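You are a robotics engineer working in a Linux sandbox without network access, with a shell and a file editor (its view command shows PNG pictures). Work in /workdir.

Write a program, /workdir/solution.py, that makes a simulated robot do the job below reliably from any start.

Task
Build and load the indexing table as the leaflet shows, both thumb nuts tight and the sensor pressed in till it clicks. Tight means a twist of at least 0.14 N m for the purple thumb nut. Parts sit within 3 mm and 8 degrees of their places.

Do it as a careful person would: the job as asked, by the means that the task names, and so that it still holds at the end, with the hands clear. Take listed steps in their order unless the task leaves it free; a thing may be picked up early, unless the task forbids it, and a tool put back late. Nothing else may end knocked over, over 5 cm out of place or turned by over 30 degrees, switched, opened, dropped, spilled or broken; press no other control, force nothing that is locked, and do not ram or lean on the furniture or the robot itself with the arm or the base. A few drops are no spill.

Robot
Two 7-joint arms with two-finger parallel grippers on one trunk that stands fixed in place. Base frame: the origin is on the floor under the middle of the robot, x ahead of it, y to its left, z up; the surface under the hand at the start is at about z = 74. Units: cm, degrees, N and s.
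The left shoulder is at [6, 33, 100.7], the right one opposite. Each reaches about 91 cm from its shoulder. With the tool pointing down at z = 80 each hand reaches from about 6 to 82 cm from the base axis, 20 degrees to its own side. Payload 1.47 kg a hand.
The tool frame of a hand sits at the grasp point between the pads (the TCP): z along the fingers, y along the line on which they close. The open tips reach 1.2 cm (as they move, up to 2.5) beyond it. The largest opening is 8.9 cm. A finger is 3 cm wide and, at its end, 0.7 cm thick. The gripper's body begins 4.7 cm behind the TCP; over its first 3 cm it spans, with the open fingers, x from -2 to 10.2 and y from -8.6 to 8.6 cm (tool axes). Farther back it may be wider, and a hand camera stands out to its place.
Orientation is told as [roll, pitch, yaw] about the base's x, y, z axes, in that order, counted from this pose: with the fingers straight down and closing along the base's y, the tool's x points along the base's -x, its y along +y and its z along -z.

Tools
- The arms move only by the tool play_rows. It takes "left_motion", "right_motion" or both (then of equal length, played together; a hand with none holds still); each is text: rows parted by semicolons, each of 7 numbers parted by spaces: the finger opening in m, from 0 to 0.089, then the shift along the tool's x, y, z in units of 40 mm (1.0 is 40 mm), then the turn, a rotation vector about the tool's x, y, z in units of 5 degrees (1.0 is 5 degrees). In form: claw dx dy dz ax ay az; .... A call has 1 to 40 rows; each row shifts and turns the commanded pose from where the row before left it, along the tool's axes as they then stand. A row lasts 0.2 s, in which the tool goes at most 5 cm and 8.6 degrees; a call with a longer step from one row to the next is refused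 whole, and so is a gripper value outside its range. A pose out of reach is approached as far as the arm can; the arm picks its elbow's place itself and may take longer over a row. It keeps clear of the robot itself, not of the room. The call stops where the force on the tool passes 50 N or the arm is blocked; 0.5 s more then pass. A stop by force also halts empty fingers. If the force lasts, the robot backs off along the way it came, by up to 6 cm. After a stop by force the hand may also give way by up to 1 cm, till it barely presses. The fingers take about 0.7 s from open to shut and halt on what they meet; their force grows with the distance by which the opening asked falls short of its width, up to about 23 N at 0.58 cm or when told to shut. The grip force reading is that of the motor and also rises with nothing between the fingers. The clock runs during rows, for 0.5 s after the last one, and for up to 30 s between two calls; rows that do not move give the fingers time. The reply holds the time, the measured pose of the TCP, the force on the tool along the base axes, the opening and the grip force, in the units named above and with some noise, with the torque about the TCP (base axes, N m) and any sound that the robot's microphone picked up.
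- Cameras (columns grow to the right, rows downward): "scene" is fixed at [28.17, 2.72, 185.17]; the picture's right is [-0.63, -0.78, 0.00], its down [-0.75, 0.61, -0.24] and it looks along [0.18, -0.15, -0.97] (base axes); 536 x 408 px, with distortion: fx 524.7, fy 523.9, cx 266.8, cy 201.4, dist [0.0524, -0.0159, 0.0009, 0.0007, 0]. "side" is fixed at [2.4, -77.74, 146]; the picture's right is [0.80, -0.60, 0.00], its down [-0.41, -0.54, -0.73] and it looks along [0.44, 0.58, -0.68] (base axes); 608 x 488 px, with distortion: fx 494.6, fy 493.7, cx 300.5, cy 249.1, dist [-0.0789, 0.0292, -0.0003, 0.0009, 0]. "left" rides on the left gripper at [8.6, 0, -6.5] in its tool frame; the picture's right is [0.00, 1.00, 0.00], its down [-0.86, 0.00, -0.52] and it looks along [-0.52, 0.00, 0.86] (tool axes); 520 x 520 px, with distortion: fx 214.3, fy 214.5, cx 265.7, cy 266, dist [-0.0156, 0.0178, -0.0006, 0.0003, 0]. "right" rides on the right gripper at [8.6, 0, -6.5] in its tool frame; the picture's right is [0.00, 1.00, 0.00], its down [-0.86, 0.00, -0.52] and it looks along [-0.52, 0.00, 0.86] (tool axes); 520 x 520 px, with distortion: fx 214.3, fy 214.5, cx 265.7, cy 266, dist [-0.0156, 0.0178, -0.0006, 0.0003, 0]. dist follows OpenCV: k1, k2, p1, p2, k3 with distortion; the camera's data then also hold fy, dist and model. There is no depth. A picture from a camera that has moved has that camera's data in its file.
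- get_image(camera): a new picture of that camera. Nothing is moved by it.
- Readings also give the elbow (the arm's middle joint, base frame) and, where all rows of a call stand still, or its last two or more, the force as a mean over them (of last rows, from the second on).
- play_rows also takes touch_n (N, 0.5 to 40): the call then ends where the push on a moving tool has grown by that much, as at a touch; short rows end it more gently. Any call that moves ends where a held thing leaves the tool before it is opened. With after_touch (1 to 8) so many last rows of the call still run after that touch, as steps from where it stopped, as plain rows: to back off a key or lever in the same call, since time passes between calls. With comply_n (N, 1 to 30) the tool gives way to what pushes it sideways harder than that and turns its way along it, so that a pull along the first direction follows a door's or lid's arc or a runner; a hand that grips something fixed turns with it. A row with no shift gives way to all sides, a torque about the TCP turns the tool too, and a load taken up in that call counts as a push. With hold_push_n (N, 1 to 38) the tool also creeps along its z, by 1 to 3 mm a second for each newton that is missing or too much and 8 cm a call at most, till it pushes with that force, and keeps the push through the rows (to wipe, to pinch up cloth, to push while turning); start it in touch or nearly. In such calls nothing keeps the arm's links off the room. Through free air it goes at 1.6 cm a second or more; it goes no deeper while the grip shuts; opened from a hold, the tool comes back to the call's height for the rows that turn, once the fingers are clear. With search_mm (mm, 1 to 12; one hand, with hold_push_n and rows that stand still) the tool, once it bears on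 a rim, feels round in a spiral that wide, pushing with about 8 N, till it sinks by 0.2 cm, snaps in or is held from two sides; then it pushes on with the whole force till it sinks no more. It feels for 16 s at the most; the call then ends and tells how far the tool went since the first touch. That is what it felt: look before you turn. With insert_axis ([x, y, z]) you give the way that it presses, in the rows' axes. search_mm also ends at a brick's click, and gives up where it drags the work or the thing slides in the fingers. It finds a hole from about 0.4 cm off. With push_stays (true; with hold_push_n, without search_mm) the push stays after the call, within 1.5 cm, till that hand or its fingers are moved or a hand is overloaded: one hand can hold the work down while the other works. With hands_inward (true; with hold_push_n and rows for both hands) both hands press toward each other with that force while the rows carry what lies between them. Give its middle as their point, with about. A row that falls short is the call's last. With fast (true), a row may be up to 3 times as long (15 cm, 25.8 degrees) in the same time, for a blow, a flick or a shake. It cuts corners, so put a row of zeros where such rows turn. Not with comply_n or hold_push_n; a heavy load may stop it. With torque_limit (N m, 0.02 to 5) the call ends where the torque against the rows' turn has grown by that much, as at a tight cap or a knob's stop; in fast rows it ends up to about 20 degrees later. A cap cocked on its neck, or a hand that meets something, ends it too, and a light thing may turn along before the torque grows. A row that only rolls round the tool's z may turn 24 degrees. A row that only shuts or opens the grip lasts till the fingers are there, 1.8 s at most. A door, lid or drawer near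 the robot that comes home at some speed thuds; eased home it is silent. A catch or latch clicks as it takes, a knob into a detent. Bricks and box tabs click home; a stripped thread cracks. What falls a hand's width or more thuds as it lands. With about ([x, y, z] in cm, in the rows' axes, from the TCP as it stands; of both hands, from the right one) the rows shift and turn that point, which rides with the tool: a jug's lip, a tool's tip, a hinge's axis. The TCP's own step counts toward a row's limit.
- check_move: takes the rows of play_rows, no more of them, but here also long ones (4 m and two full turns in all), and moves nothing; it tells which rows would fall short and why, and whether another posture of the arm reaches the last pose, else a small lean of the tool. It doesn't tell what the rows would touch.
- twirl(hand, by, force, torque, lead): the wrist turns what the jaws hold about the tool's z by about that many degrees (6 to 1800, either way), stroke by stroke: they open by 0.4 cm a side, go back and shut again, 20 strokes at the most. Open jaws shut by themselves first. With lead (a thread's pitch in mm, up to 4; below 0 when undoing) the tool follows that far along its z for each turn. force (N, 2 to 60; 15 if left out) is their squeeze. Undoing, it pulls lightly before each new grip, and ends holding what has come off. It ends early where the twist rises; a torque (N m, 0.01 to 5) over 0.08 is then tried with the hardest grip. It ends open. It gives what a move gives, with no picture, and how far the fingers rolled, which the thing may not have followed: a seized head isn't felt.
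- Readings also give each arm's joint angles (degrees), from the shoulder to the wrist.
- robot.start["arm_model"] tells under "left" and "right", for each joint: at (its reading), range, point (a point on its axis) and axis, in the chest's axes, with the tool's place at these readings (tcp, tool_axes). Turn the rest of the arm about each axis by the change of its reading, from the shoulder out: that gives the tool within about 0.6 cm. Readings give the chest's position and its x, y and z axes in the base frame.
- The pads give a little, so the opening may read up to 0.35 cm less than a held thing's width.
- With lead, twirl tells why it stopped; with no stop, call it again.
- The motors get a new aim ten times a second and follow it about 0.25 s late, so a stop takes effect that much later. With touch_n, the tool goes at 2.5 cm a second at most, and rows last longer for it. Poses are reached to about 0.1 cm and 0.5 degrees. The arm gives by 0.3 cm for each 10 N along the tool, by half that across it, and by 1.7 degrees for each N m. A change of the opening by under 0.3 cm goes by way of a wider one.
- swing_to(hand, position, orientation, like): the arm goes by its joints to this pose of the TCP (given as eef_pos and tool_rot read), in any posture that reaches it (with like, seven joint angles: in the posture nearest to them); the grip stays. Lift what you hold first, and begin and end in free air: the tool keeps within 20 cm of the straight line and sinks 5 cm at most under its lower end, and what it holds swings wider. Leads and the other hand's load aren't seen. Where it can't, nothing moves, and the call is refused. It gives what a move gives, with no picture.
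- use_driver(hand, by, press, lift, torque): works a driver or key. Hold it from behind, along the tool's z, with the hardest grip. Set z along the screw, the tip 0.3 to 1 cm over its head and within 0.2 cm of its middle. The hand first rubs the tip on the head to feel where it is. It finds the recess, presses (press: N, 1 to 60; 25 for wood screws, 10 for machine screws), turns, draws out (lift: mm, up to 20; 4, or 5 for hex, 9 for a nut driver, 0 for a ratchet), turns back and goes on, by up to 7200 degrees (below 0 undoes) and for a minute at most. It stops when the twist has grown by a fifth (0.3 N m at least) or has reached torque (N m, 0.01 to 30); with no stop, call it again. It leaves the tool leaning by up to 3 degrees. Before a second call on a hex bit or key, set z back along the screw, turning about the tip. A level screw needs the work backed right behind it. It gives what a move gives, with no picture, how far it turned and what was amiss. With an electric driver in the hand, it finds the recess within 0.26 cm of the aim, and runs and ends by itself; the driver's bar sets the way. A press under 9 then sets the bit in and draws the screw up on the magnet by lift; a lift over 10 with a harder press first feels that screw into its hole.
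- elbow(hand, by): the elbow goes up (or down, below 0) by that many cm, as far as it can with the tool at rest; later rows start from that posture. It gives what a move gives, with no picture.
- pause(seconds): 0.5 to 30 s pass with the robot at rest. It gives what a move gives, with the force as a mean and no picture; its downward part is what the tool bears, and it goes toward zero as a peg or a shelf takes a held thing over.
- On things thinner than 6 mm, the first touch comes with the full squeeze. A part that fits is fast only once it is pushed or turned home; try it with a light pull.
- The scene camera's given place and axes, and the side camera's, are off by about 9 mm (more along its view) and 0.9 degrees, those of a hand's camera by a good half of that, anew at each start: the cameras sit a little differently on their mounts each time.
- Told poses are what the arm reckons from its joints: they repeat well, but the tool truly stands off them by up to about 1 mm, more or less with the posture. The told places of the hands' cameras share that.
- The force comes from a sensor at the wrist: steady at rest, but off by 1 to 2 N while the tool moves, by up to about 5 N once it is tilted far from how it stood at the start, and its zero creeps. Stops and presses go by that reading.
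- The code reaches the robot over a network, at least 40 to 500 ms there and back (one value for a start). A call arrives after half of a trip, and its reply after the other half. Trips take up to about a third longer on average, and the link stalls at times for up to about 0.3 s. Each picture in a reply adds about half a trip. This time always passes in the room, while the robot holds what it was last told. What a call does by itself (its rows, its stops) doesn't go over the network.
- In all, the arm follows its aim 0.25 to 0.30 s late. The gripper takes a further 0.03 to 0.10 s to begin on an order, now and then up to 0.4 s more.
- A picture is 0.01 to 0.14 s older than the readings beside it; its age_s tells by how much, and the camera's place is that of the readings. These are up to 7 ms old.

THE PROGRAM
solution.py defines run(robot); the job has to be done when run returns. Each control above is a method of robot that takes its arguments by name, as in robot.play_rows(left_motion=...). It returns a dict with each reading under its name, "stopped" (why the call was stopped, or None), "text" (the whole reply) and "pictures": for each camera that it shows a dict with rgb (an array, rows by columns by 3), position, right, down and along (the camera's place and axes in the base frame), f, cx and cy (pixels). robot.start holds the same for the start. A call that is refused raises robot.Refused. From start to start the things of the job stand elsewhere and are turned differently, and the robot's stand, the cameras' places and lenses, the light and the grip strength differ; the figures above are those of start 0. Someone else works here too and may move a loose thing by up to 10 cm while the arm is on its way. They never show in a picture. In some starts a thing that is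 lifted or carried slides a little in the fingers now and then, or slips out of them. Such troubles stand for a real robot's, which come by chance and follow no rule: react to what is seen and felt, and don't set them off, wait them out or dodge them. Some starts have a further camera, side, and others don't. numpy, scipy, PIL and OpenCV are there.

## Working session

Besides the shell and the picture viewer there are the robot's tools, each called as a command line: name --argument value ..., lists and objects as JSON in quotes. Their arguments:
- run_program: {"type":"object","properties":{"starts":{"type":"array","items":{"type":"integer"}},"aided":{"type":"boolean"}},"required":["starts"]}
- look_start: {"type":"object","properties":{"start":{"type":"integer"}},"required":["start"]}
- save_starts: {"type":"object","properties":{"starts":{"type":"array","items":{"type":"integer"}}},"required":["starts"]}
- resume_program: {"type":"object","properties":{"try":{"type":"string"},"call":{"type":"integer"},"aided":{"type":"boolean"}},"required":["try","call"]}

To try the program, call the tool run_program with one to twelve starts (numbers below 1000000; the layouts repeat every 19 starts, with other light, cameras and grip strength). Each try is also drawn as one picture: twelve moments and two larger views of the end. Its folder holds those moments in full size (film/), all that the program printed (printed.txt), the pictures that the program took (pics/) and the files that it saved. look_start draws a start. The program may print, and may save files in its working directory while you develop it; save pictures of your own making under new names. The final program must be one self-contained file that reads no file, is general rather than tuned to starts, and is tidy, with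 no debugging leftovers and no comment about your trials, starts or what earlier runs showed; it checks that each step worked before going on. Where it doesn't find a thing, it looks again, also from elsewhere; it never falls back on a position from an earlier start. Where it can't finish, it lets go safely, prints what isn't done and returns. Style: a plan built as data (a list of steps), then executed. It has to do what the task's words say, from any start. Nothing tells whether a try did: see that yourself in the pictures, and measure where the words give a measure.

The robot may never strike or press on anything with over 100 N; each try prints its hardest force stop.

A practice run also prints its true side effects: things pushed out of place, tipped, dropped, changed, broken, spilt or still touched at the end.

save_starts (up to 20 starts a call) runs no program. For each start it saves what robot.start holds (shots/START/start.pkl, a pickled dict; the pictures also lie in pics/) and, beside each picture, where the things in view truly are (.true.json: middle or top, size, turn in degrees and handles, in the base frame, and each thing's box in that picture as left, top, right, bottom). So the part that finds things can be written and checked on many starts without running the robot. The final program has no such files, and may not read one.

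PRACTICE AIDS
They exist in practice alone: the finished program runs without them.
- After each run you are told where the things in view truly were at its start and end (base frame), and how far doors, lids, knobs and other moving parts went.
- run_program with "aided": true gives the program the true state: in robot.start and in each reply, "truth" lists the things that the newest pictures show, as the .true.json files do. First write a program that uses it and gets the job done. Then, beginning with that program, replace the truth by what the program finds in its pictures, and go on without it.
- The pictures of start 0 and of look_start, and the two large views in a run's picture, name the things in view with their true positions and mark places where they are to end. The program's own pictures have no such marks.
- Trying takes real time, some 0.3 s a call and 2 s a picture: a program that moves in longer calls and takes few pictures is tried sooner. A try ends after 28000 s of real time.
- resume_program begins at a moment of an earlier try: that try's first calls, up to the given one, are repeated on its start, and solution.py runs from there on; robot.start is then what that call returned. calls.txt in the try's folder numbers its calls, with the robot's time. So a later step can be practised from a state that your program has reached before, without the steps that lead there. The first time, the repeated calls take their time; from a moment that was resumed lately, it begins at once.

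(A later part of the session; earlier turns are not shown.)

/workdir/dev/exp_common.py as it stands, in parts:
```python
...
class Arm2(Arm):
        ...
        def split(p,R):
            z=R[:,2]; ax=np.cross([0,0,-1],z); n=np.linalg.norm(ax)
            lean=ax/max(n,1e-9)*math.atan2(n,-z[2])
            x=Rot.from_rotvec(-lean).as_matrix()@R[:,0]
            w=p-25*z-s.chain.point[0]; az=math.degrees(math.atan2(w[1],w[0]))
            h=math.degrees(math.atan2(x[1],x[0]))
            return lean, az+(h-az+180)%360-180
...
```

```bash
cd /workdir; cp old/final_v5.py solution.py; cmp solution.py runs/028_start94/solution.py && echo restored; for d in runs/02[01]_*; do awk '/===== /{if(s)printf "%d ",s; s=0} /\] twirl/{s+=$4}' $d/log.txt; done; echo; cat runs/02[01]_*/log.txt | grep "\] twist" | awk '{print $4,$7}' | sort | uniq -c | tr '\n' ';'
```

```text
restored
2158 2168 2142 2153 2120 2130 2154 2152 2157 2157 2154 2168 2150 2138 2145 2155 2148 2139 2148 2154 2163 2149 2151 2148 2142 2148 2149 2160 2110 2119 2140 2150 2151 2157 2146 2156 2158 2143 
      5 stopped 4;     16 stopped 5;     15 stopped 6;      2 stopped 7;
```

```bash
cd /workdir; cat runs/02[78]_*/printed.txt | grep -o "slipped out\|has moved\|fell short\|does not go home\|did not close\|built and loaded\|Stopped\|held up" | sort | uniq -c; grep -l "slipped" runs/02[78]_*/printed.txt | wc -l; grep -n -i "trial\|debug\|truth\|start [0-9]\|imwrite\|[^e]open(" solution.py; wc -l solution.py; python - <<'EOF'
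import glob,json,cv2,numpy as np
ims=[]
for d in sorted(glob.glob('runs/02[78]_*')):
    f=sorted(glob.glob(d+'/pics/*.png'),key=lambda f:int(f.split('/')[-1].split('_')[0]))[-3]
    im=cv2.imread(f); h=cv2.cvtColor(im,cv2.COLOR_BGR2HSV); m=(h[...,0]>120)&(h[...,0]<145)&(h[...,1]>90)&(h[...,2]>50)
    y,x=np.median(np.argwhere(m),0); c=cv2.resize(cv2.getRectSubPix(im,(240,240),(x,y)),(210,210))[::-1,::-1].copy()
    cv2.putText(c,d[-2:],(3,16),0,.6,(0,255,255),2); ims.append(c)
ims.append(ims[0]*0); cv2.imwrite('/tmp/end.png',np.vstack([np.hstack(ims[i:i+5]) for i in range(0,20,5)]))
EOF
rm -rf __pycache__; cmp solution.py runs/028_start94/solution.py && echo final in place
```

```text
     19 built and loaded
      1 did not close
      2 does not go home
      1 fell short
      7 has moved
     18 slipped out
9
1820 solution.py
final in place
```

View /tmp/end.png

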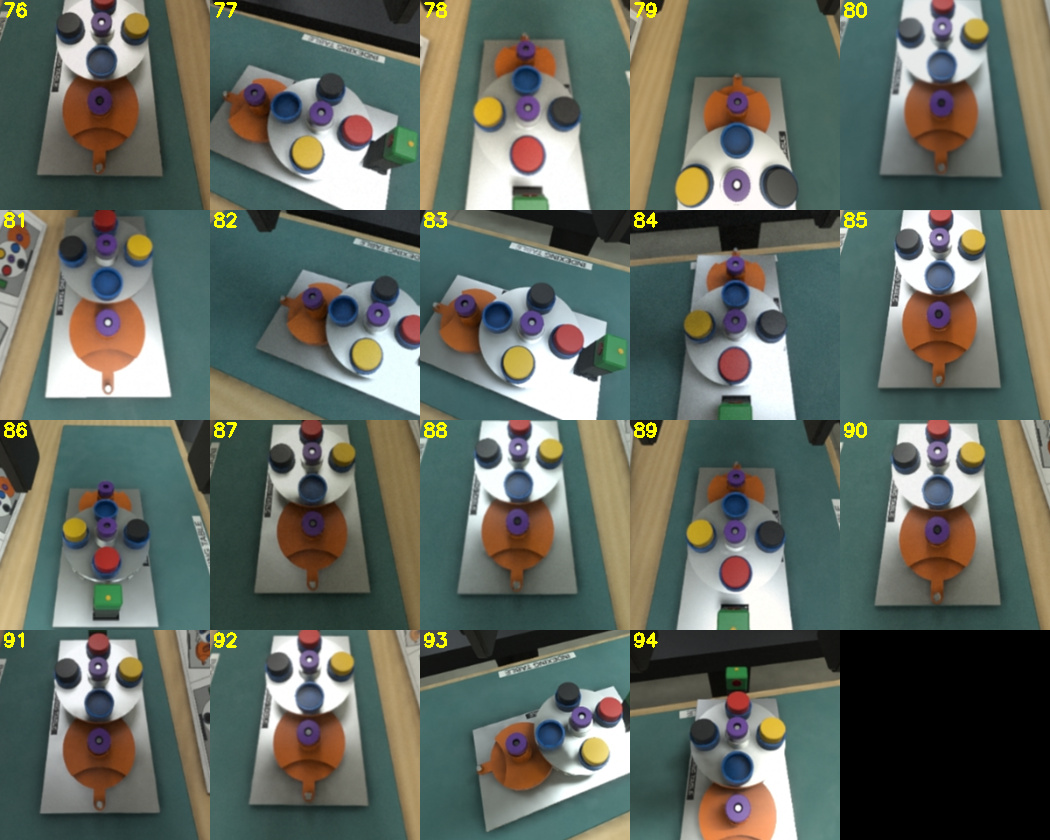

